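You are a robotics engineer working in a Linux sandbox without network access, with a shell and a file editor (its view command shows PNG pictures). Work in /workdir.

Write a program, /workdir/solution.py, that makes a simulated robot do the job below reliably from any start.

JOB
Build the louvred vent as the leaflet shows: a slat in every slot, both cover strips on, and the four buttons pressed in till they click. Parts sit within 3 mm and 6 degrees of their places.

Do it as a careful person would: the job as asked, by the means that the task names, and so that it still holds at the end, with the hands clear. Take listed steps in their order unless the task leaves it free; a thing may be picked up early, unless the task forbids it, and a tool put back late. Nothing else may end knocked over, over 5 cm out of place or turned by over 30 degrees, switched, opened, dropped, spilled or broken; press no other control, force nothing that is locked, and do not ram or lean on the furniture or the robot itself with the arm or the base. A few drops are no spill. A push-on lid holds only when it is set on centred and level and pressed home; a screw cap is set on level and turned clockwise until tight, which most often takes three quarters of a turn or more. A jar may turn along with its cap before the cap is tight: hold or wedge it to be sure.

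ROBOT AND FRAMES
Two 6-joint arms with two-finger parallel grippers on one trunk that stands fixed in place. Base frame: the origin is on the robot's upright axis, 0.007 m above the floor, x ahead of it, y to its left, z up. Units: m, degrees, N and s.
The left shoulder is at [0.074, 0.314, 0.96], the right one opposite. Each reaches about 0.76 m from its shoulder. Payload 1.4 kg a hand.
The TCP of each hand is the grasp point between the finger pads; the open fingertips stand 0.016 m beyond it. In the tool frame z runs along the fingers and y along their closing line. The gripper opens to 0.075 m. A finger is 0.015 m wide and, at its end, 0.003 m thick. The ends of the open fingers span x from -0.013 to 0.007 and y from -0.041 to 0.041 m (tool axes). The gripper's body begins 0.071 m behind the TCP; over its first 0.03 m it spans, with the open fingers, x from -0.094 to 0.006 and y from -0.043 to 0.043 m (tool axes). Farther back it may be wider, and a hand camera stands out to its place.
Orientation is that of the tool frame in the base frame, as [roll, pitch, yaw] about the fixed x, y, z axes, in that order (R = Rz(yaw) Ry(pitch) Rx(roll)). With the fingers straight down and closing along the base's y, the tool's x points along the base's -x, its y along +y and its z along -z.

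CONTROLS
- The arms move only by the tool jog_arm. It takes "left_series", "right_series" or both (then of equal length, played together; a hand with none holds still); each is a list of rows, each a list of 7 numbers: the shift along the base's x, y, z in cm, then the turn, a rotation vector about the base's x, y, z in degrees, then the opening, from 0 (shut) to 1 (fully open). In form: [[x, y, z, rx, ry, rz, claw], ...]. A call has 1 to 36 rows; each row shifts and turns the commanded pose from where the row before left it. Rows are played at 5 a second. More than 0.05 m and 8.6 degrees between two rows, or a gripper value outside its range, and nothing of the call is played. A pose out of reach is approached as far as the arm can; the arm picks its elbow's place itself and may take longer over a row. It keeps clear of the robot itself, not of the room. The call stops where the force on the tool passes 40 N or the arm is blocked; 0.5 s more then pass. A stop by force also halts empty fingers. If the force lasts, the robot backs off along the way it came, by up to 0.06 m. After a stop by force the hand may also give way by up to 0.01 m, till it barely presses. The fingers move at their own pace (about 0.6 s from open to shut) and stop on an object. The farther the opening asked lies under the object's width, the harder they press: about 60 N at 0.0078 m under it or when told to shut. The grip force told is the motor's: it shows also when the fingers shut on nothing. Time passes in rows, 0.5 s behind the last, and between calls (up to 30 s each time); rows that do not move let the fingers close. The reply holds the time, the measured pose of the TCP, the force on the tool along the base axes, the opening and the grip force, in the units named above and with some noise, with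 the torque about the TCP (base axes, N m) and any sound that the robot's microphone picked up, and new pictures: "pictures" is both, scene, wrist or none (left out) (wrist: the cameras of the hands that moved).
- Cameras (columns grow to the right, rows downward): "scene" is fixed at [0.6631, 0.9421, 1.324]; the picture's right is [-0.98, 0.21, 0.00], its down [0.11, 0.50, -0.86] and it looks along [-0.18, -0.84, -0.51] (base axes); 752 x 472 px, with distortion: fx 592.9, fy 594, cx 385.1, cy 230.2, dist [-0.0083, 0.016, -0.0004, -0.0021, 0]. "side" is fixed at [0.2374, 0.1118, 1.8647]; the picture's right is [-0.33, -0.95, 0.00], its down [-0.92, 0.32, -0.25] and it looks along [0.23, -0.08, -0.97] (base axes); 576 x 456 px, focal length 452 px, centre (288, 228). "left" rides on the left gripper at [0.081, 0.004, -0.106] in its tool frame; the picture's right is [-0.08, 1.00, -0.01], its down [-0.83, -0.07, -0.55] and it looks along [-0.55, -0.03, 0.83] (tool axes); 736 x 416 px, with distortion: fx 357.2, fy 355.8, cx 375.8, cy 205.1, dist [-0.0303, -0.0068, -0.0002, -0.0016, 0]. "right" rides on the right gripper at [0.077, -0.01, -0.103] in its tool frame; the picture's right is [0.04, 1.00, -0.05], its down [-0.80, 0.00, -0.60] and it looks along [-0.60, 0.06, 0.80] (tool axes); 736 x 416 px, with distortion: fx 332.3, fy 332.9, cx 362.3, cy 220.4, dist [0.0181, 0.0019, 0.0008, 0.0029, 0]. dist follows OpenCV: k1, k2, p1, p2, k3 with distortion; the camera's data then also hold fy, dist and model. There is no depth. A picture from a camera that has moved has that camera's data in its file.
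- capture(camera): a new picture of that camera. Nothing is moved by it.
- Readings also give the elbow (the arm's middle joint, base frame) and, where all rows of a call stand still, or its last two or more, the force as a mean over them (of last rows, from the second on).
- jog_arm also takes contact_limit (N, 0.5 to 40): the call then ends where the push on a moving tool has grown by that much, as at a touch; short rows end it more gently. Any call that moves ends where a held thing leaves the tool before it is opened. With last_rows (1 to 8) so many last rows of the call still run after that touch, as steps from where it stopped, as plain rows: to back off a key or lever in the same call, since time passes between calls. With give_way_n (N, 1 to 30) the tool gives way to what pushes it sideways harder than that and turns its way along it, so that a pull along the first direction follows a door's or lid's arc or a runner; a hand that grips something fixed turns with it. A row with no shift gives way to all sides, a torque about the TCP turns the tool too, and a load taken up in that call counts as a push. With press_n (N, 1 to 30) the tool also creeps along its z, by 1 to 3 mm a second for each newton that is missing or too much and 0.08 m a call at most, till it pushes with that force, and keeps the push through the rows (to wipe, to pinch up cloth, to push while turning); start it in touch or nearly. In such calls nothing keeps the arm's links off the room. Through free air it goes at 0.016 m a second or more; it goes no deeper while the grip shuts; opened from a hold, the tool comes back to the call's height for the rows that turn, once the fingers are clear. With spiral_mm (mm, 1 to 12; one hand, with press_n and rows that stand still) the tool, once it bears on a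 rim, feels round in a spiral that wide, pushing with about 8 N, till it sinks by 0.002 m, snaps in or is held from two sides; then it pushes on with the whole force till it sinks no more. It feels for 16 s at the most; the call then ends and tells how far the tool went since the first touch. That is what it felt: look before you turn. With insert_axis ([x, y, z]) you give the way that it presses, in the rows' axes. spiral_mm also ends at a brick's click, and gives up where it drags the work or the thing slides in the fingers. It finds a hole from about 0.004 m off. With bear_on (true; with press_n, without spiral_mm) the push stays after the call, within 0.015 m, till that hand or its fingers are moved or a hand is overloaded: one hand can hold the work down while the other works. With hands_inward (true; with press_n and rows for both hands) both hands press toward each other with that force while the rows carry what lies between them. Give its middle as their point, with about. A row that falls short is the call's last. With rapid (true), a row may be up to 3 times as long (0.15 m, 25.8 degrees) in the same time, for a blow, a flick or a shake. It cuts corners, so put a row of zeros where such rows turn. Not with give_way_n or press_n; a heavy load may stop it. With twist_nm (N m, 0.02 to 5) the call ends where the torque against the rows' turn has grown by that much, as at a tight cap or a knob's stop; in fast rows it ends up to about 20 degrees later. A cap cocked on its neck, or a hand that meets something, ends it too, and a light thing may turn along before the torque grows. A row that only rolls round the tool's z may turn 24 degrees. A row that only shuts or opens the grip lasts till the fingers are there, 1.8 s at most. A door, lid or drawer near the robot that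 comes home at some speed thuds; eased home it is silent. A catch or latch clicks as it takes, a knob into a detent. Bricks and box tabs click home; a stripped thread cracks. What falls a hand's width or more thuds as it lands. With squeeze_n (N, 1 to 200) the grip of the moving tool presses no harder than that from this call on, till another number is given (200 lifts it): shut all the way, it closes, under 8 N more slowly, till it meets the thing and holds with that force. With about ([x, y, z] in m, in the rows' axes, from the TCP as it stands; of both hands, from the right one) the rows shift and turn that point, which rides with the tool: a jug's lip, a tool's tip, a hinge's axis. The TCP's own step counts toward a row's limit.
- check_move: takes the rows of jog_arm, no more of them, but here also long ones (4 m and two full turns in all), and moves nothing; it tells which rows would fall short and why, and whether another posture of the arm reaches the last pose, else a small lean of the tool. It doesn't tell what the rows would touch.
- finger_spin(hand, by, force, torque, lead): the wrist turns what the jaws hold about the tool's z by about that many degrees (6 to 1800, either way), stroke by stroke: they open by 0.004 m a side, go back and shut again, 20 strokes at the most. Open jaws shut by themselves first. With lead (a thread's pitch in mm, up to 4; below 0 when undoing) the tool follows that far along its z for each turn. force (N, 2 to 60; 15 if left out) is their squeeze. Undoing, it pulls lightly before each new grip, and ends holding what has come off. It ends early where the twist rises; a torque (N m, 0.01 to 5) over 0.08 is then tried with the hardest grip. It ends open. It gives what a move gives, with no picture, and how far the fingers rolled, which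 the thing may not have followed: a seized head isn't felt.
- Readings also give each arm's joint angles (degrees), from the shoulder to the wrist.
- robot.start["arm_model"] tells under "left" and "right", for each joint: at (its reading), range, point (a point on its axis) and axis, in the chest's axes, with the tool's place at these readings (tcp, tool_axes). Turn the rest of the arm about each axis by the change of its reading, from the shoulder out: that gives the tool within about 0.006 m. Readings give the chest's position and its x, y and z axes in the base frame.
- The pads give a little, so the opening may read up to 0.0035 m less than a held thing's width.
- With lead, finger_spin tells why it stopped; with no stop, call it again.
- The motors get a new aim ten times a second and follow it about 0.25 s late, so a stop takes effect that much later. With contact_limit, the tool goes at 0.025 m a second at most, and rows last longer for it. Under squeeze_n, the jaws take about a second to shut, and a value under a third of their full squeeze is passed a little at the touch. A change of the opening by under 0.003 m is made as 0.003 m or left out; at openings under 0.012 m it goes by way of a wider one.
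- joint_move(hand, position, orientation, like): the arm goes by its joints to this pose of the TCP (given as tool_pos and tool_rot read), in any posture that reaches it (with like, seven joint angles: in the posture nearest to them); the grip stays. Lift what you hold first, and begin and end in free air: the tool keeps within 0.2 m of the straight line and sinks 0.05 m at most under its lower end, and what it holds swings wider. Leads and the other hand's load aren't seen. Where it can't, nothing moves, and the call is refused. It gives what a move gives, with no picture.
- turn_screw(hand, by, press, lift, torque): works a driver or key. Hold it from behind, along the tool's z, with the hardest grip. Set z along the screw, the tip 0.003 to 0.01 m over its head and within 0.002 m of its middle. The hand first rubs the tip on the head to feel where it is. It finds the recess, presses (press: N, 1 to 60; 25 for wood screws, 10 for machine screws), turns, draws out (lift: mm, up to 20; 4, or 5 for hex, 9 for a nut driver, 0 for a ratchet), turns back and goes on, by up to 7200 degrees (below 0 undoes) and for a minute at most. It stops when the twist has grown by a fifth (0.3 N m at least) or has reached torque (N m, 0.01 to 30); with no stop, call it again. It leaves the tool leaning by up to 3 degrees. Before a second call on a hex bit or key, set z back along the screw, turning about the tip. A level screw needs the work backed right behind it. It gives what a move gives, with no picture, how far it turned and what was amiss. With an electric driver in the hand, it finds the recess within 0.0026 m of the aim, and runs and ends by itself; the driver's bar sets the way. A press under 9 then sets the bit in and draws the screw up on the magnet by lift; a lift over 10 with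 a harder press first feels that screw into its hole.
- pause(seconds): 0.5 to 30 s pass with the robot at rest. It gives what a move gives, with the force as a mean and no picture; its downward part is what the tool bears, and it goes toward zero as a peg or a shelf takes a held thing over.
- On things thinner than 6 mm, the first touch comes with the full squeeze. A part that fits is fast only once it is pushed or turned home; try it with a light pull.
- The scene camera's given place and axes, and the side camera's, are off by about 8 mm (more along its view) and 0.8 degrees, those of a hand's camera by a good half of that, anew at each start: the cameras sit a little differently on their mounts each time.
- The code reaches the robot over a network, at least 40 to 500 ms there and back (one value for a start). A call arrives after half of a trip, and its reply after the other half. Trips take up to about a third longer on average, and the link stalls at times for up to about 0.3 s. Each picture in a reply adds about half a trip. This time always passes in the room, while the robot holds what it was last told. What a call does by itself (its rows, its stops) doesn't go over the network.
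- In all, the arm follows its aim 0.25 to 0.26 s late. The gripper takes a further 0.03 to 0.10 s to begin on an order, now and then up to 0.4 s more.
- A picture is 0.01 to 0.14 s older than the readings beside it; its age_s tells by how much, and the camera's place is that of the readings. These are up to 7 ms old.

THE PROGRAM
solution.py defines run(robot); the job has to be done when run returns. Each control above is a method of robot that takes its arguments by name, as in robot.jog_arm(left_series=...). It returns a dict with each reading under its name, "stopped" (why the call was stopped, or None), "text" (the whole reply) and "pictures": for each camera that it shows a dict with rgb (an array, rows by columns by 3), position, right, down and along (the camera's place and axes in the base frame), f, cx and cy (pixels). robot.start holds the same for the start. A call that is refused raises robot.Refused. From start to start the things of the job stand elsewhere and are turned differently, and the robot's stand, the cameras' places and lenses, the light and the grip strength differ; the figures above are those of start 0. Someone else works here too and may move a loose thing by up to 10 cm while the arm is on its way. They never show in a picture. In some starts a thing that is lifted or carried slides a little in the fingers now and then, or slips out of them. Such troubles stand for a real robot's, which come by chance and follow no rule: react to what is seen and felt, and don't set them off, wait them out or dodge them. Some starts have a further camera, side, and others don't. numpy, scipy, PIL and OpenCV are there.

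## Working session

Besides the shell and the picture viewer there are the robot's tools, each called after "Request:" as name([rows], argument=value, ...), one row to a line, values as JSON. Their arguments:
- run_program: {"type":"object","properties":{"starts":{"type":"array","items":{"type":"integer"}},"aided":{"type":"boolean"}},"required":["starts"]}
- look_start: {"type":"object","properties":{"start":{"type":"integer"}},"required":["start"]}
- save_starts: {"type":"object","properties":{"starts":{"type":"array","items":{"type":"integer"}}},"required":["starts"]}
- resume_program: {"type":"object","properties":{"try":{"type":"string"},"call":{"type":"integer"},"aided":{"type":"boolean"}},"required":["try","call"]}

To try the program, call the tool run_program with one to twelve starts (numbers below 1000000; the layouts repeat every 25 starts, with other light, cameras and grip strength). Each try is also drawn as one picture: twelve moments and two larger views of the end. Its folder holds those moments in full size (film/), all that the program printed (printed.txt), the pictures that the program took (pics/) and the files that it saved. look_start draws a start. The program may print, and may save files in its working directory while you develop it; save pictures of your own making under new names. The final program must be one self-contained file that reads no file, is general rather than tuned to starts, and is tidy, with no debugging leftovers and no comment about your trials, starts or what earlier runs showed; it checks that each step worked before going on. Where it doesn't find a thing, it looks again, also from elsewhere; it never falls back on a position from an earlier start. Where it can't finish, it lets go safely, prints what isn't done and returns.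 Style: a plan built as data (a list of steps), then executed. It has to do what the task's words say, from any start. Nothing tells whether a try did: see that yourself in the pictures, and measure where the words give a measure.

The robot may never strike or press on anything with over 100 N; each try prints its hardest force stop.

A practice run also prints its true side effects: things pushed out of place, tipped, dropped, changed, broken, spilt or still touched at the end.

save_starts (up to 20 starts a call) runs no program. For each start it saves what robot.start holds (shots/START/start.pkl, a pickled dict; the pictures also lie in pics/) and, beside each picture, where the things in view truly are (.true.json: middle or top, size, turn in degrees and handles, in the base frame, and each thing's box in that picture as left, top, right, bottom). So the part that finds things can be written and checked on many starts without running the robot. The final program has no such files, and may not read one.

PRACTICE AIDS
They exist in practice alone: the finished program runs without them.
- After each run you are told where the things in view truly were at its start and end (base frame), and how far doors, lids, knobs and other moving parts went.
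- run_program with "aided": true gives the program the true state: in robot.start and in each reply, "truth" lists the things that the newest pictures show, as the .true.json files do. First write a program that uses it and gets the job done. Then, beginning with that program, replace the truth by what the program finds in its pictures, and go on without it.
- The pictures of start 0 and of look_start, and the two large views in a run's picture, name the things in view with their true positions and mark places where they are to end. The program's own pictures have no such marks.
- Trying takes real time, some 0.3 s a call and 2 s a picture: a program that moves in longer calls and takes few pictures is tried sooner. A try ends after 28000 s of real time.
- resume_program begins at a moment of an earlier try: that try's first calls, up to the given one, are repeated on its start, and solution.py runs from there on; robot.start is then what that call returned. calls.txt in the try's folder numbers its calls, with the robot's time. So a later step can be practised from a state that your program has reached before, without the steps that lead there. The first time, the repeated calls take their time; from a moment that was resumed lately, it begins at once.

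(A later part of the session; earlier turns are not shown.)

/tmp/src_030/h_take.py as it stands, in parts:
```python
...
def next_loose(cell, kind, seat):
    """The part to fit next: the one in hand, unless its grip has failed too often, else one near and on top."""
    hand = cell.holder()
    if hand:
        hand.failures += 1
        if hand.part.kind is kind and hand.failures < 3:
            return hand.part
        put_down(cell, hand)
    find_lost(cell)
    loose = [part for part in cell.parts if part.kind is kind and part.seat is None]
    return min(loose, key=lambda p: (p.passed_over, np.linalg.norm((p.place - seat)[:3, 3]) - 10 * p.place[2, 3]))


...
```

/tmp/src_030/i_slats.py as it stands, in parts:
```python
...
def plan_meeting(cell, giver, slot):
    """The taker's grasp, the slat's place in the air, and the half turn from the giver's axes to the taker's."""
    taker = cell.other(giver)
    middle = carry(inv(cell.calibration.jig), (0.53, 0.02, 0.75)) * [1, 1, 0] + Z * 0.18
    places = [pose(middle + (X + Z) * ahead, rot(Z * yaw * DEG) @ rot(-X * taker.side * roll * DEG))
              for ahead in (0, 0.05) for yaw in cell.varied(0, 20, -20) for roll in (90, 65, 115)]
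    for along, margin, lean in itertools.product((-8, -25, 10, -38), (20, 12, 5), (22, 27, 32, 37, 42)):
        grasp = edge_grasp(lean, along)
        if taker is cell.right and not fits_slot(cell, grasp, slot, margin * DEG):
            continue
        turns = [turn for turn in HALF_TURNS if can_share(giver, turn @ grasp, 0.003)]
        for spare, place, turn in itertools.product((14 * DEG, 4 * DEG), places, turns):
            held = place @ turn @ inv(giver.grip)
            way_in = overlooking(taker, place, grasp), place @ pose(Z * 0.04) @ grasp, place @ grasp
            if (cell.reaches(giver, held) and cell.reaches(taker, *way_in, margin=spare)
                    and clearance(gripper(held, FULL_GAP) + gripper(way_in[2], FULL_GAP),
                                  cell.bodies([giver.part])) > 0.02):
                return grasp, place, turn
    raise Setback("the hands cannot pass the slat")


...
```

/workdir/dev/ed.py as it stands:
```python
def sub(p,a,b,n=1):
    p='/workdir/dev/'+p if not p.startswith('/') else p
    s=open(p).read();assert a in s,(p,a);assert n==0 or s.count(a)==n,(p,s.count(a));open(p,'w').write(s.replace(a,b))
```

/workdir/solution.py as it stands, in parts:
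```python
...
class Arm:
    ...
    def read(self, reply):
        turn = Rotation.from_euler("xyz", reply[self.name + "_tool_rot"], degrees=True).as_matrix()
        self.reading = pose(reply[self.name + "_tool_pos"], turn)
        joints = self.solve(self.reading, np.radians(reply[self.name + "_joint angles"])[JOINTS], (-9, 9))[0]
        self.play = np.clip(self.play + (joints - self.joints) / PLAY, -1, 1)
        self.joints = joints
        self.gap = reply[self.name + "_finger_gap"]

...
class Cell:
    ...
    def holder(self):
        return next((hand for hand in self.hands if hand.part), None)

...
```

View /tmp/m.png

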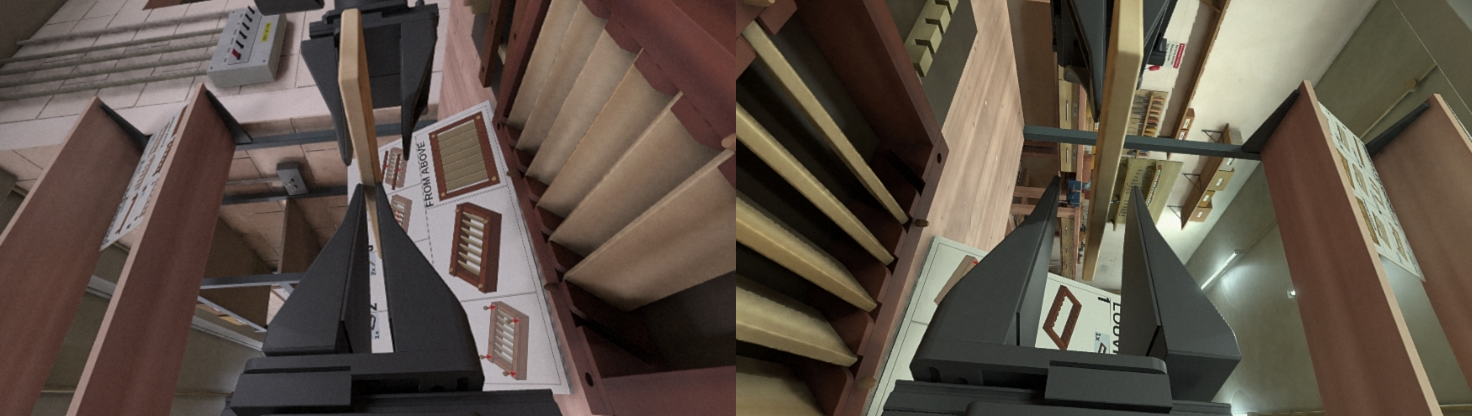

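```bash
cd /workdir/dev && python3 - <<'E'
exec(open('ed.py').read())
sub('src/i_slats.py','''(0.53, 0.02, 0.75)) * [1, 1, 0] + Z * 0.18
''','''(0.55, 0.02, 0.75)) * Y + Z * 0.18     # over the frame, between the arms
''')
sub('src/h_take.py','''    """The part to fit next: the one in hand, unless its grip has failed too often, else one near and on top."""
    hand = cell.holder()
''','''    """The part to fit next: the one in hand, unless its grip has failed too often.

    Else one that lies on or in the frame comes first, then one near and on top.
    """
    def rank(part):
        beside_frame = np.any(np.abs(part.place[:2, 3]) > (0.1, 0.14))
        return part.passed_over, beside_frame, np.linalg.norm((part.place - seat)[:3, 3]) - 10 * part.place[2, 3]

    hand = cell.holder()
''')
sub('src/h_take.py','''    loose = [part for part in cell.parts if part.kind is kind and part.seat is None]
    return min(loose, key=lambda p: (p.passed_over, np.linalg.norm((p.place - seat)[:3, 3]) - 10 * p.place[2, 3]))
''','''    return min((part for part in cell.parts if part.kind is kind and part.seat is None), key=rank)
''')
E
cd /workdir; python3 dev/build.py; awk 'length>120' solution.py; python3 dev/unused.py; cp solution.py dev/final_040.py; (timeout 560 python3 dev/dry.py 0 12 > /tmp/a.txt 2>&1 & timeout 560 python3 dev/dry.py 12 25 > /tmp/b.txt 2>&1; wait); cat /tmp/a.txt /tmp/b.txt | cut -c1-110
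```

```text
unused defs ['run']
unused names {'_'} set()
moving {'self'}
undefined set()
0 ok [] sim 726 cpu 34 worst 1 cover strip 1 take ('l', 8, -36, 27) [] 22/18/0/90 27/18/0/90
1 ok [] sim 718 cpu 36 worst 2 cover strip 1 take ('l', 12, -72, 39) [] 22/18/0/90 27/18/0/90
2 ok [] sim 662 cpu 28 worst 3 button 1 set_button ('r', 16, -32, 20) [] 22/18/0/90
3 ok [] sim 718 cpu 37 worst 2 button 3 set_button ('l', 20, -41, 38) [] 22/18/0/90 27/18/0/90 32/18/0/90
4 ok [] sim 682 cpu 34 worst 5 button 1 set_button ('r', 16, -40, 38) [] 22/18/0/90
5 ok [] sim 687 cpu 33 worst 3 button 3 set_button ('r', 20, -39, 37) [] 22/18/0/90
6 ok [] sim 694 cpu 34 worst 3 button 3 set_button ('r', 16, -72, 39) [] 22/18/0/90
7 ok [] sim 690 cpu 31 worst 3 button 3 set_button ('r', 20, -38, 33) [] 22/18/0/90
8 ok [] sim 680 cpu 34 worst 3 button 1 set_button ('r', 20, -37, 27) [] 22/18/0/90
9 ok [] sim 687 cpu 33 worst 3 button 3 set_button ('r', 20, -41, 39) [] 22/18/0/90
10 ok [] sim 684 cpu 27 worst 2 button 1 set_button ('r', 12, -33, 19) [] 22/18/0/90
11 ok [] sim 712 cpu 35 worst 3 button 1 set_button ('l', 20, -73, 41) [] 22/18/0/90
12 ok [] sim 715 cpu 37 worst 2 button 1 set_button ('l', 20, -36, 34) [] 22/18/0/90 27/18/0/90 32/18/0/90
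12 ok [] sim 715 cpu 35 worst 2 button 1 set_button ('l', 20, -36, 34) [] 22/18/0/90 27/18/0/90 32/18/0/90
13 ok [] sim 685 cpu 32 worst 3 button 3 set_button ('r', 16, -70, 38) [] 22/18/0/90
14 ok [] sim 688 cpu 30 worst 3 button 3 set_button ('r', 12, -41, 40) [] 22/18/0/90
15 ok [] sim 690 cpu 33 worst 3 button 1 set_button ('r', 16, -39, 34) [] 22/18/0/90
16 ok [] sim 678 cpu 31 worst 3 button 1 set_button ('r', 16, -38, 32) [] 22/18/0/90
17 ok [] sim 693 cpu 38 worst 2 button 1 set_button ('l', 16, -92, 39) [] 22/18/0/90 27/18/0/90
18 ok [] sim 667 cpu 29 worst 2 button 1 set_button ('r', 16, -39, 37) [] 22/18/0/90
19 ok [] sim 689 cpu 33 worst 3 button 1 set_button ('r', 12, -69, 40) [] 22/18/0/90
20 ok [] sim 709 cpu 37 worst 3 button 3 set_button ('l', 16, -69, 38) [] 22/18/0/90 27/18/0/90
21 ok [] sim 691 cpu 31 worst 3 button 3 set_button ('r', 12, -71, 39) [] 22/18/0/90
22 ok [] sim 670 cpu 30 worst 2 button 1 set_button ('r', 12, -34, 23) [] 22/18/0/90
23 ok [] sim 681 cpu 31 worst 3 button 1 set_button ('r', 16, -38, 40) [] 22/18/0/90
24 ok [] sim 678 cpu 33 worst 3 button 3 set_button ('r', 24, -39, 39) [] 22/18/0/90
Traceback (most recent call last):
  File "/workdir/dev/dry.py", line 61, in <module>
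    t0=time.time();c=Dry(st,int(sys.argv[3]) if len(sys.argv)>3 else 0);left=dry_run(c)
                     ~~~^^^^^^^^^^^^^^^^^^^^^^^^^^^^^^^^^^^^^^^^^^^^^^^
  File "/workdir/dev/dry.py", line 7, in __init__
    S=pickle.load(open(f'/workdir/shots/{st}/start.pkl','rb'));s.rng=rng=np.random.default_rng(seed*100+st)
                  ~~~~^^^^^^^^^^^^^^^^^^^^^^^^^^^^^^^^^^^^^^^
FileNotFoundError: [Errno 2] No such file or directory: '/workdir/shots/25/start.pkl'
```

```bash
cd /workdir && cmp solution.py dev/final_040.py && echo same && wc -l solution.py
```

```text
same
2128 solution.py
```

Request:
run_program(starts=[5111,9012,70120,2607,44015,8117,6203,13013,5514,30018,7719,91021])

```text
start 5111: the program ran to its end; ended at 1168 s after 430 calls; force stops 0; side effects: none; picture: runs/040_start5111/film.png
truly, at the start (base frame, m): louvre slat middle [0.545, 0.341, 0.773], turned 96.0 degrees; louvre slat middle [0.548, 0.31, 0.773], turned 96.0 degrees; louvre slat middle [0.551, 0.278, 0.773], turned 96.0 degrees; louvre slat middle [0.554, 0.246, 0.773], turned 96.0 degrees; louvre slat middle [0.557, 0.214, 0.773], turned 96.0 degrees; louvre slat middle [0.56, 0.182, 0.773], turned 96.0 degrees; louvre slat middle [0.563, 0.15, 0.773], turned 96.0 degrees; cover strip middle [0.573, -0.238, 0.759], turned -178.0 degrees; cover strip middle [0.588, -0.29, 0.759], turned 4.0 degrees; beech button middle [0.531, -0.389, 0.766], turned -141.0 degrees; beech button middle [0.581, -0.384, 0.766], turned 176.0 degrees; beech button middle [0.63, -0.38, 0.766], turned 16.0 degrees; beech button middle [0.68, -0.375, 0.766], turned -74.0 degrees
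truly, at the end (base frame, m): louvre slat middle [0.572, 0.064, 0.769], turned -85.0 degrees; louvre slat middle [0.575, 0.033, 0.769], turned -85.0 degrees; louvre slat middle [0.578, 0.001, 0.769], turned -85.0 degrees; louvre slat middle [0.581, -0.031, 0.769], turned -85.0 degrees; louvre slat middle [0.584, -0.063, 0.769], turned -85.0 degrees; louvre slat middle [0.587, -0.095, 0.769], turned -85.0 degrees; louvre slat middle [0.59, -0.127, 0.769], turned -85.0 degrees; cover strip middle [0.663, -0.023, 0.794], turned -85.0 degrees; cover strip middle [0.499, -0.039, 0.794], turned 95.0 degrees; beech button middle [0.488, 0.079, 0.795], turned -79.0 degrees; beech button middle [0.511, -0.156, 0.795], turned -165.0 degrees; beech button middle [0.674, -0.141, 0.795], turned 30.0 degrees; beech button middle [0.651, 0.094, 0.795], turned -17.0 degrees
The vent is built.

start 9012: the program ran to its end; ended at 1037 s after 433 calls; force stops 0; side effects: none; picture: runs/040_start9012/film.png
truly, at the start (base frame, m): louvre slat middle [0.558, 0.41, 0.777], turned 93.0 degrees; louvre slat middle [0.56, 0.378, 0.777], turned 93.0 degrees; louvre slat middle [0.562, 0.346, 0.777], turned 93.0 degrees; louvre slat middle [0.563, 0.314, 0.777], turned 93.0 degrees; louvre slat middle [0.565, 0.282, 0.777], turned 93.0 degrees; louvre slat middle [0.567, 0.25, 0.777], turned 93.0 degrees; louvre slat middle [0.569, 0.218, 0.777], turned 93.0 degrees; cover strip middle [0.567, -0.167, 0.763], turned 2.0 degrees; cover strip middle [0.575, -0.229, 0.763], turned -176.0 degrees; beech button middle [0.512, -0.32, 0.77], turned -163.0 degrees; beech button middle [0.562, -0.317, 0.77], turned 42.0 degrees; beech button middle [0.612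, -0.314, 0.77], turned 24.0 degrees; beech button middle [0.662, -0.312, 0.77], turned 159.0 degrees
truly, at the end (base frame, m): louvre slat middle [0.573, 0.132, 0.773], turned -87.0 degrees; louvre slat middle [0.575, 0.1, 0.773], turned -87.0 degrees; louvre slat middle [0.576, 0.068, 0.773], turned -87.0 degrees; louvre slat middle [0.578, 0.036, 0.773], turned -87.0 degrees; louvre slat middle [0.58, 0.004, 0.773], turned -87.0 degrees; louvre slat middle [0.582, -0.028, 0.773], turned -87.0 degrees; louvre slat middle [0.583, -0.06, 0.773], turned -87.0 degrees; cover strip middle [0.66, 0.041, 0.798], turned 93.0 degrees; cover strip middle [0.496, 0.032, 0.798], turned -87.0 degrees; beech button middle [0.49, 0.15, 0.799], turned -112.0 degrees; beech button middle [0.502, -0.086, 0.799], turned 77.0 degrees; beech button middle [0.666, -0.077, 0.799], turned 44.0 degrees; beech button middle [0.654, 0.158, 0.799], turned -165.0 degrees
The vent is built.

start 70120: the program ran to its end; ended at 1034 s after 459 calls; force stops 0; side effects: none; picture: runs/040_start70120/film.png
truly, at the start (base frame, m): louvre slat middle [0.539, 0.398, 0.787], turned 96.0 degrees; louvre slat middle [0.543, 0.366, 0.787], turned 96.0 degrees; louvre slat middle [0.546, 0.334, 0.787], turned 96.0 degrees; louvre slat middle [0.549, 0.302, 0.787], turned 96.0 degrees; louvre slat middle [0.553, 0.27, 0.787], turned 96.0 degrees; louvre slat middle [0.556, 0.239, 0.787], turned 96.0 degrees; louvre slat middle [0.56, 0.207, 0.787], turned 96.0 degrees; cover strip middle [0.586, -0.19, 0.773], turned -178.0 degrees; cover strip middle [0.594, -0.264, 0.773], turned 174.0 degrees; beech button middle [0.532, -0.333, 0.779], turned -156.0 degrees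; beech button middle [0.582, -0.328, 0.779], turned 2.0 degrees; beech button middle [0.631, -0.323, 0.779], turned -5.0 degrees; beech button middle [0.681, -0.317, 0.779], turned 29.0 degrees
truly, at the end (base frame, m): louvre slat middle [0.569, 0.121, 0.782], turned -84.0 degrees; louvre slat middle [0.573, 0.09, 0.782], turned -84.0 degrees; louvre slat middle [0.575, 0.058, 0.782], turned -84.0 degrees; louvre slat middle [0.579, 0.026, 0.782], turned -84.0 degrees; louvre slat middle [0.583, -0.006, 0.782], turned -84.0 degrees; louvre slat middle [0.585, -0.038, 0.782], turned -84.0 degrees; louvre slat middle [0.589, -0.07, 0.782], turned -84.0 degrees; cover strip middle [0.661, 0.035, 0.807], turned -84.0 degrees; cover strip middle [0.497, 0.018, 0.807], turned -84.0 degrees; beech button middle [0.485, 0.135, 0.809], turned -101.0 degrees; beech button middle [0.51, -0.1, 0.809], turned 36.0 degrees; beech button middle [0.673, -0.083, 0.809], turned 14.0 degrees; beech button middle [0.648, 0.152, 0.809], turned 89.0 degrees
slat 3: the slat is not home
slat 5: the slat is not home
The vent is built.

start 2607: the program ran to its end; ended at 1035 s after 504 calls; force stops 0; side effects: none; picture: runs/040_start2607/film.png
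truly, at the start (base frame, m): louvre slat middle [0.545, 0.312, 0.777], turned 93.0 degrees; louvre slat middle [0.546, 0.28, 0.777], turned 93.0 degrees; louvre slat middle [0.548, 0.248, 0.777], turned 93.0 degrees; louvre slat middle [0.55, 0.216, 0.777], turned -86.0 degrees; louvre slat middle [0.552, 0.184, 0.777], turned 93.0 degrees; louvre slat middle [0.554, 0.152, 0.777], turned 93.0 degrees; louvre slat middle [0.556, 0.12, 0.777], turned -87.0 degrees; cover strip middle [0.583, -0.263, 0.763], turned -168.0 degrees; cover strip middle [0.579, -0.348, 0.763], turned -171.0 degrees; beech button middle [0.504, -0.418, 0.77], turned 15.0 degrees; beech button middle [0.554, -0.415, 0.77], turned 113.0 degrees; beech button middle [0.604, -0.412, 0.77], turned 172.0 degrees; beech button middle [0.654, -0.409, 0.77], turned 76.0 degrees
truly, at the end (base frame, m): louvre slat middle [0.562, 0.034, 0.773], turned -86.0 degrees; louvre slat middle [0.563, 0.002, 0.773], turned -86.0 degrees; louvre slat middle [0.565, -0.029, 0.773], turned -86.0 degrees; louvre slat middle [0.567, -0.061, 0.773], turned 94.0 degrees; louvre slat middle [0.57, -0.093, 0.773], turned -86.0 degrees; louvre slat middle [0.571, -0.125, 0.773], turned -86.0 degrees; louvre slat middle [0.573, -0.157, 0.773], turned 94.0 degrees; cover strip middle [0.649, -0.056, 0.797], turned -87.0 degrees; cover strip middle [0.485, -0.067, 0.797], turned -86.0 degrees; beech button middle [0.478, 0.051, 0.799], turned 75.0 degrees; beech button middle [0.493, -0.184, 0.799], turned 141.0 degrees; beech button middle [0.657, -0.174, 0.799], turned -165.0 degrees; beech button middle [0.642, 0.062, 0.799], turned 121.0 degrees
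slat 5: a slat slipped out of the left hand
The vent is built.

start 44015: the program ran to its end; ended at 957 s after 407 calls; force stops 0; side effects: none; picture: runs/040_start44015/film.png
truly, at the start (base frame, m): louvre slat middle [0.572, 0.313, 0.781], turned 89.0 degrees; louvre slat middle [0.572, 0.281, 0.781], turned 89.0 degrees; louvre slat middle [0.571, 0.249, 0.781], turned 89.0 degrees; louvre slat middle [0.571, 0.217, 0.781], turned 89.0 degrees; louvre slat middle [0.571, 0.185, 0.781], turned 89.0 degrees; louvre slat middle [0.57, 0.153, 0.781], turned 89.0 degrees; louvre slat middle [0.57, 0.121, 0.781], turned 89.0 degrees; cover strip middle [0.538, -0.259, 0.767], turned -170.0 degrees; cover strip middle [0.55, -0.353, 0.767], turned -176.0 degrees; beech button middle [0.48, -0.413, 0.774], turned 24.0 degrees; beech button middle [0.53, -0.413, 0.774], turned 126.0 degrees; beech button middle [0.58, -0.414, 0.774], turned 121.0 degrees; beech button middle [0.63, -0.414, 0.774], turned 157.0 degrees
truly, at the end (base frame, m): louvre slat middle [0.569, 0.034, 0.777], turned -90.0 degrees; louvre slat middle [0.569, 0.002, 0.777], turned -90.0 degrees; louvre slat middle [0.569, -0.03, 0.777], turned -90.0 degrees; louvre slat middle [0.568, -0.062, 0.777], turned -90.0 degrees; louvre slat middle [0.568, -0.094, 0.777], turned -90.0 degrees; louvre slat middle [0.568, -0.126, 0.777], turned -90.0 degrees; louvre slat middle [0.568, -0.158, 0.777], turned -90.0 degrees; cover strip middle [0.651, -0.062, 0.802], turned -91.0 degrees; cover strip middle [0.486, -0.061, 0.802], turned -90.0 degrees; beech button middle [0.487, 0.057, 0.803], turned 73.0 degrees; beech button middle [0.486, -0.179, 0.803], turned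 149.0 degrees; beech button middle [0.65, -0.18, 0.803], turned 135.0 degrees; beech button middle [0.651, 0.056, 0.803], turned -140.0 degrees
The vent is built.

start 8117: the program ran to its end; ended at 1039 s after 428 calls; force stops 0; side effects: none; picture: runs/040_start8117/film.png
truly, at the start (base frame, m): louvre slat middle [0.558, 0.414, 0.779], turned -89.0 degrees; louvre slat middle [0.558, 0.382, 0.779], turned 91.0 degrees; louvre slat middle [0.559, 0.35, 0.779], turned 91.0 degrees; louvre slat middle [0.559, 0.318, 0.779], turned 91.0 degrees; louvre slat middle [0.56, 0.286, 0.779], turned 91.0 degrees; louvre slat middle [0.56, 0.254, 0.779], turned 91.0 degrees; louvre slat middle [0.561, 0.222, 0.779], turned 91.0 degrees; cover strip middle [0.543, -0.179, 0.765], turned 173.0 degrees; cover strip middle [0.559, -0.244, 0.765], turned 168.0 degrees; beech button middle [0.484, -0.313, 0.772], turned -133.0 degrees; beech button middle [0.534, -0.312, 0.772], turned 103.0 degrees; beech button middle [0.584, -0.311, 0.772], turned -38.0 degrees; beech button middle [0.634, -0.311, 0.772], turned -146.0 degrees
truly, at the end (base frame, m): louvre slat middle [0.562, 0.136, 0.774], turned 91.0 degrees; louvre slat middle [0.563, 0.104, 0.774], turned -89.0 degrees; louvre slat middle [0.563, 0.072, 0.774], turned -89.0 degrees; louvre slat middle [0.564, 0.04, 0.774], turned -89.0 degrees; louvre slat middle [0.564, 0.008, 0.774], turned -89.0 degrees; louvre slat middle [0.564, -0.024, 0.774], turned -89.0 degrees; louvre slat middle [0.564, -0.056, 0.774], turned -89.0 degrees; cover strip middle [0.646, 0.041, 0.799], turned 91.0 degrees; cover strip middle [0.481, 0.039, 0.799], turned -89.0 degrees; beech button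 middle [0.48, 0.157, 0.801], turned -83.0 degrees; beech button middle [0.483, -0.079, 0.801], turned 132.0 degrees; beech button middle [0.647, -0.077, 0.801], turned -16.0 degrees; beech button middle [0.644, 0.159, 0.801], turned -89.0 degrees
The vent is built.

start 6203: the program ran to its end; ended at 1090 s after 442 calls; force stops 0; side effects: none; picture: runs/040_start6203/film.png
truly, at the start (base frame, m): louvre slat middle [0.538, 0.421, 0.782], turned 95.0 degrees; louvre slat middle [0.541, 0.389, 0.782], turned 95.0 degrees; louvre slat middle [0.543, 0.357, 0.782], turned 95.0 degrees; louvre slat middle [0.546, 0.325, 0.782], turned 95.0 degrees; louvre slat middle [0.548, 0.293, 0.782], turned 95.0 degrees; louvre slat middle [0.551, 0.262, 0.782], turned 95.0 degrees; louvre slat middle [0.553, 0.23, 0.782], turned 95.0 degrees; cover strip middle [0.589, -0.136, 0.768], turned -178.0 degrees; cover strip middle [0.567, -0.207, 0.768], turned -174.0 degrees; beech button middle [0.511, -0.309, 0.774], turned -23.0 degrees; beech button middle [0.56, -0.305, 0.774], turned 89.0 degrees; beech button middle [0.61, -0.302, 0.774], turned 57.0 degrees; beech button middle [0.66, -0.298, 0.774], turned 18.0 degrees
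truly, at the end (base frame, m): louvre slat middle [0.561, 0.144, 0.777], turned -86.0 degrees; louvre slat middle [0.563, 0.112, 0.777], turned -86.0 degrees; louvre slat middle [0.565, 0.08, 0.777], turned -86.0 degrees; louvre slat middle [0.568, 0.048, 0.777], turned -86.0 degrees; louvre slat middle [0.57, 0.016, 0.777], turned -86.0 degrees; louvre slat middle [0.573, -0.016, 0.777], turned -86.0 degrees; louvre slat middle [0.576, -0.048, 0.777], turned -86.0 degrees; cover strip middle [0.65, 0.055, 0.802], turned -86.0 degrees; cover strip middle [0.486, 0.042, 0.802], turned -86.0 degrees; beech button middle [0.477, 0.16, 0.804], turned 32.0 degrees; beech button middle [0.495, -0.076, 0.804], turned 122.0 degrees; beech button middle [0.659, -0.063, 0.804], turned 79.0 degrees; beech button middle [0.641, 0.172, 0.804], turned 58.0 degrees
The vent is built.

start 13013: the program ran to its end; ended at 1042 s after 457 calls; force stops 0; side effects: none; picture: runs/040_start13013/film.png
truly, at the start (base frame, m): louvre slat middle [0.565, 0.386, 0.782], turned 88.0 degrees; louvre slat middle [0.564, 0.354, 0.782], turned 88.0 degrees; louvre slat middle [0.563, 0.322, 0.782], turned -92.0 degrees; louvre slat middle [0.561, 0.29, 0.782], turned 88.0 degrees; louvre slat middle [0.56, 0.258, 0.782], turned 88.0 degrees; louvre slat middle [0.558, 0.226, 0.782], turned 88.0 degrees; louvre slat middle [0.557, 0.194, 0.782], turned 88.0 degrees; cover strip middle [0.547, -0.181, 0.768], turned -171.0 degrees; cover strip middle [0.524, -0.264, 0.768], turned 180.0 degrees; beech button middle [0.449, -0.336, 0.774], turned -56.0 degrees; beech button middle [0.499, -0.338, 0.774], turned 29.0 degrees; beech button middle [0.549,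 -0.34, 0.774], turned 121.0 degrees; beech button middle [0.599, -0.342, 0.774], turned -160.0 degrees
truly, at the end (base frame, m): louvre slat middle [0.553, 0.108, 0.777], turned -93.0 degrees; louvre slat middle [0.551, 0.076, 0.777], turned -93.0 degrees; louvre slat middle [0.55, 0.044, 0.777], turned 87.0 degrees; louvre slat middle [0.549, 0.012, 0.777], turned -93.0 degrees; louvre slat middle [0.547, -0.02, 0.777], turned -93.0 degrees; louvre slat middle [0.546, -0.052, 0.777], turned -93.0 degrees; louvre slat middle [0.545, -0.084, 0.777], turned -93.0 degrees; cover strip middle [0.631, 0.009, 0.802], turned -93.0 degrees; cover strip middle [0.467, 0.016, 0.802], turned -93.0 degrees; beech button middle [0.472, 0.134, 0.803], turned -6.0 degrees; beech button middle [0.462, -0.102, 0.803], turned 59.0 degrees; beech button middle [0.626, -0.109, 0.803], turned 141.0 degrees; beech button middle [0.636, 0.126, 0.803], turned -100.0 degrees
The vent is built.

start 5514: the program ran to its end; ended at 892 s after 413 calls; force stops 0; side effects: none; picture: runs/040_start5514/film.png
truly, at the start (base frame, m): louvre slat middle [0.562, 0.331, 0.78], turned 88.0 degrees; louvre slat middle [0.561, 0.299, 0.78], turned 88.0 degrees; louvre slat middle [0.56, 0.267, 0.78], turned 88.0 degrees; louvre slat middle [0.559, 0.235, 0.78], turned 88.0 degrees; louvre slat middle [0.558, 0.203, 0.78], turned 88.0 degrees; louvre slat middle [0.557, 0.171, 0.78], turned 88.0 degrees; louvre slat middle [0.556, 0.139, 0.78], turned 88.0 degrees; cover strip middle [0.541, -0.232, 0.766], turned 165.0 degrees; cover strip middle [0.521, -0.325, 0.766], turned 7.0 degrees; beech button middle [0.452, -0.391, 0.773], turned -7.0 degrees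; beech button middle [0.502, -0.393, 0.773], turned -136.0 degrees; beech button middle [0.552, -0.395, 0.773], turned 32.0 degrees; beech button middle [0.602, -0.397, 0.773], turned -135.0 degrees
truly, at the end (base frame, m): louvre slat middle [0.553, 0.053, 0.775], turned -92.0 degrees; louvre slat middle [0.552, 0.021, 0.775], turned -92.0 degrees; louvre slat middle [0.55, -0.011, 0.775], turned -92.0 degrees; louvre slat middle [0.549, -0.043, 0.775], turned -92.0 degrees; louvre slat middle [0.548, -0.075, 0.775], turned -92.0 degrees; louvre slat middle [0.547, -0.107, 0.775], turned -92.0 degrees; louvre slat middle [0.546, -0.139, 0.775], turned -92.0 degrees; cover strip middle [0.631, -0.046, 0.8], turned -92.0 degrees; cover strip middle [0.467, -0.04, 0.8], turned 88.0 degrees; beech button middle [0.472, 0.078, 0.802], turned 47.0 degrees; beech button middle [0.463, -0.158, 0.802], turned -106.0 degrees; beech button middle [0.627, -0.164, 0.802], turned 63.0 degrees; beech button middle [0.635, 0.072, 0.802], turned -77.0 degrees
The vent is built.

start 30018: the program ran to its end; ended at 895 s after 416 calls; force stops 0; side effects: none; picture: runs/040_start30018/film.png
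truly, at the start (base frame, m): louvre slat middle [0.53, 0.305, 0.787], turned 92.0 degrees; louvre slat middle [0.531, 0.273, 0.787], turned 92.0 degrees; louvre slat middle [0.532, 0.241, 0.787], turned 92.0 degrees; louvre slat middle [0.534, 0.209, 0.787], turned 92.0 degrees; louvre slat middle [0.535, 0.177, 0.787], turned 92.0 degrees; louvre slat middle [0.536, 0.145, 0.787], turned 92.0 degrees; louvre slat middle [0.538, 0.113, 0.787], turned 92.0 degrees; cover strip middle [0.541, -0.289, 0.773], turned -11.0 degrees; cover strip middle [0.519, -0.341, 0.773], turned 173.0 degrees; beech button middle [0.474, -0.424, 0.779], turned 69.0 degrees; beech button middle [0.524, -0.422, 0.779], turned 124.0 degrees; beech button middle [0.574, -0.42, 0.779], turned 138.0 degrees; beech button middle [0.624, -0.418, 0.779], turned -41.0 degrees
truly, at the end (base frame, m): louvre slat middle [0.541, 0.027, 0.782], turned -88.0 degrees; louvre slat middle [0.542, -0.005, 0.782], turned -88.0 degrees; louvre slat middle [0.544, -0.037, 0.782], turned -88.0 degrees; louvre slat middle [0.544, -0.069, 0.782], turned -88.0 degrees; louvre slat middle [0.546, -0.101, 0.782], turned -88.0 degrees; louvre slat middle [0.548, -0.133, 0.782], turned -88.0 degrees; louvre slat middle [0.549, -0.165, 0.782], turned -88.0 degrees; cover strip middle [0.627, -0.066, 0.807], turned 92.0 degrees; cover strip middle [0.463, -0.072, 0.807], turned -88.0 degrees; beech button middle [0.458, 0.046, 0.808], turned 128.0 degrees; beech button middle [0.468, -0.19, 0.808], turned 154.0 degrees; beech button middle [0.632, -0.183, 0.808], turned 166.0 degrees; beech button middle [0.622, 0.053, 0.808], turned 9.0 degrees
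The vent is built.

start 7719: the program ran to its end; ended at 946 s after 437 calls; force stops 0; side effects: none; picture: runs/040_start7719/film.png
truly, at the start (base frame, m): louvre slat middle [0.582, 0.362, 0.769], turned 86.0 degrees; louvre slat middle [0.58, 0.33, 0.769], turned 86.0 degrees; louvre slat middle [0.578, 0.298, 0.769], turned 86.0 degrees; louvre slat middle [0.576, 0.267, 0.769], turned 86.0 degrees; louvre slat middle [0.574, 0.235, 0.769], turned 86.0 degrees; louvre slat middle [0.572, 0.203, 0.769], turned 86.0 degrees; louvre slat middle [0.57, 0.171, 0.769], turned 86.0 degrees; cover strip middle [0.528, -0.203, 0.755], turned 180.0 degrees; cover strip middle [0.512, -0.265, 0.755], turned 6.0 degrees; beech button middle [0.453, -0.357, 0.762], turned 51.0 degrees; beech button middle [0.502, -0.36, 0.762], turned -25.0 degrees; beech button middle [0.552, -0.363, 0.762], turned 18.0 degrees; beech button middle [0.602, -0.366, 0.762], turned 94.0 degrees
truly, at the end (base frame, m): louvre slat middle [0.564, 0.085, 0.765], turned -93.0 degrees; louvre slat middle [0.563, 0.053, 0.765], turned -93.0 degrees; louvre slat middle [0.561, 0.021, 0.765], turned -93.0 degrees; louvre slat middle [0.558, -0.011, 0.765], turned -93.0 degrees; louvre slat middle [0.557, -0.043, 0.765], turned -93.0 degrees; louvre slat middle [0.555, -0.075, 0.765], turned -93.0 degrees; louvre slat middle [0.553, -0.107, 0.765], turned -93.0 degrees; cover strip middle [0.641, -0.016, 0.79], turned -94.0 degrees; cover strip middle [0.477, -0.006, 0.79], turned 86.0 degrees; beech button middle [0.484, 0.112, 0.791], turned 102.0 degrees; beech button middle [0.47, -0.124, 0.791], turned 6.0 degrees; beech button middle [0.634, -0.134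, 0.791], turned 38.0 degrees; beech button middle [0.648, 0.102, 0.791], turned 145.0 degrees
The vent is built.

start 91021: the program ran to its end; ended at 998 s after 418 calls; force stops 0; side effects: none; picture: runs/040_start91021/film.png
truly, at the start (base frame, m): louvre slat middle [0.583, 0.339, 0.769], turned 87.0 degrees; louvre slat middle [0.581, 0.307, 0.769], turned 87.0 degrees; louvre slat middle [0.58, 0.275, 0.769], turned 87.0 degrees; louvre slat middle [0.578, 0.243, 0.769], turned 87.0 degrees; louvre slat middle [0.576, 0.211, 0.769], turned -94.0 degrees; louvre slat middle [0.574, 0.179, 0.769], turned 87.0 degrees; louvre slat middle [0.572, 0.147, 0.769], turned 87.0 degrees; cover strip middle [0.539, -0.225, 0.755], turned 174.0 degrees; cover strip middle [0.548, -0.295, 0.755], turned 0.0 degrees; beech button middle [0.455, -0.381, 0.761], turned -25.0 degrees; beech button middle [0.505, -0.384, 0.761], turned -100.0 degrees; beech button middle [0.555, -0.387, 0.761], turned 145.0 degrees; beech button middle [0.605, -0.39, 0.761], turned -16.0 degrees
truly, at the end (base frame, m): louvre slat middle [0.567, 0.061, 0.764], turned -93.0 degrees; louvre slat middle [0.565, 0.029, 0.764], turned -93.0 degrees; louvre slat middle [0.563, -0.003, 0.764], turned -93.0 degrees; louvre slat middle [0.561, -0.035, 0.764], turned -93.0 degrees; louvre slat middle [0.559, -0.067, 0.764], turned 87.0 degrees; louvre slat middle [0.557, -0.099, 0.764], turned -93.0 degrees; louvre slat middle [0.555, -0.131, 0.764], turned -93.0 degrees; cover strip middle [0.643, -0.04, 0.789], turned -93.0 degrees; cover strip middle [0.479, -0.03, 0.789], turned 87.0 degrees; beech button middle [0.486, 0.088, 0.79], turned 35.0 degrees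; beech button middle [0.472, -0.148, 0.79], turned -68.0 degrees; beech button middle [0.636, -0.157, 0.79], turned 174.0 degrees; beech button middle [0.65, 0.078, 0.79], turned 43.0 degrees
The vent is built.
```

View /workdir/runs/040_start2607/film.png

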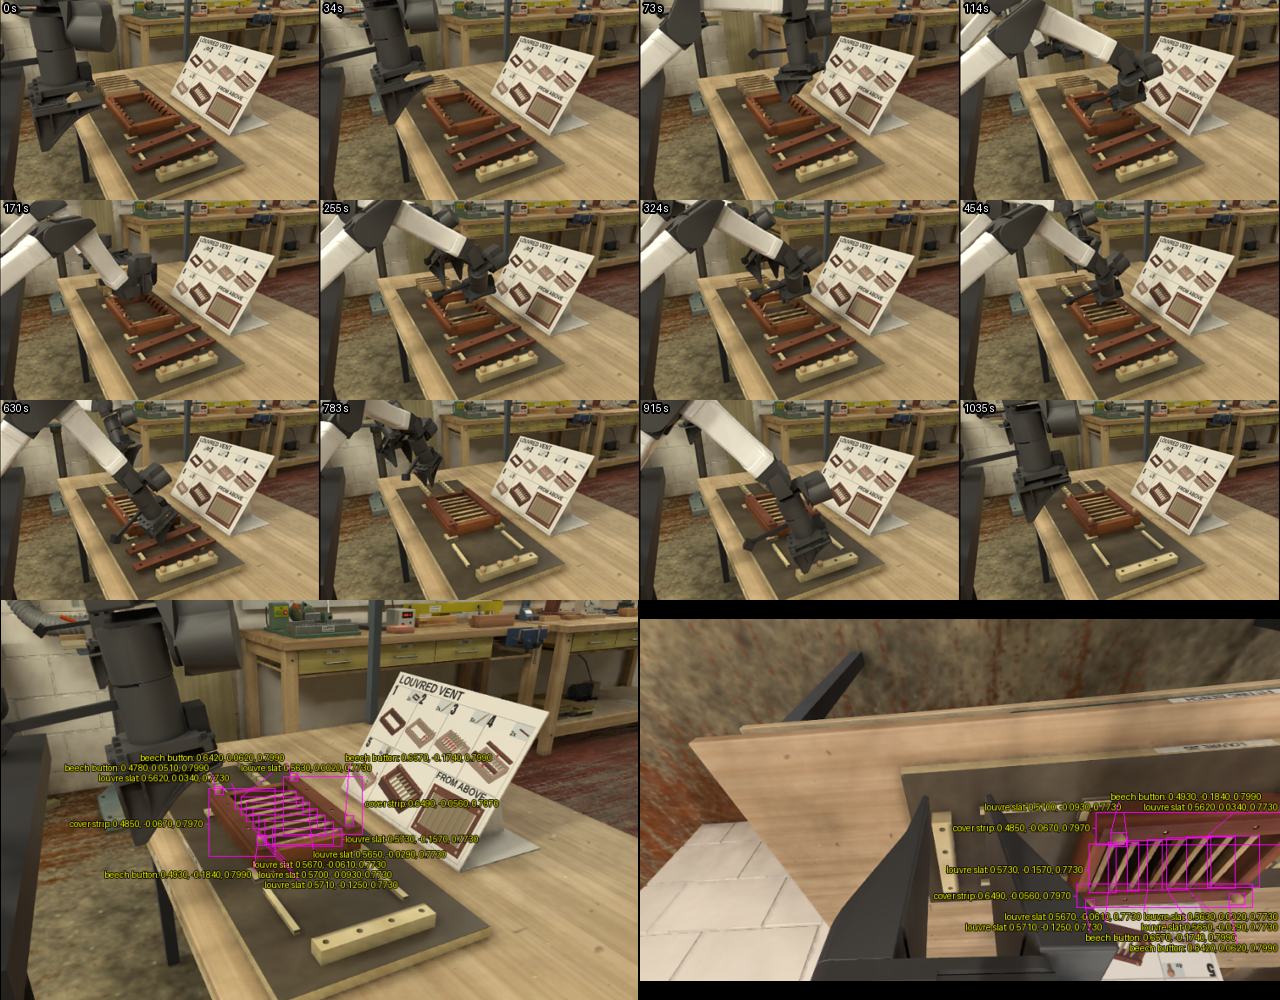

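```bash
cd /workdir && cmp solution.py dev/final_040.py && echo same && ls -d runs/04* 
```

```text
same
runs/040_start13013
runs/040_start2607
runs/040_start30018
runs/040_start44015
runs/040_start5111
runs/040_start5514
runs/040_start6203
runs/040_start70120
runs/040_start7719
runs/040_start8117
runs/040_start9012
runs/040_start91021
```

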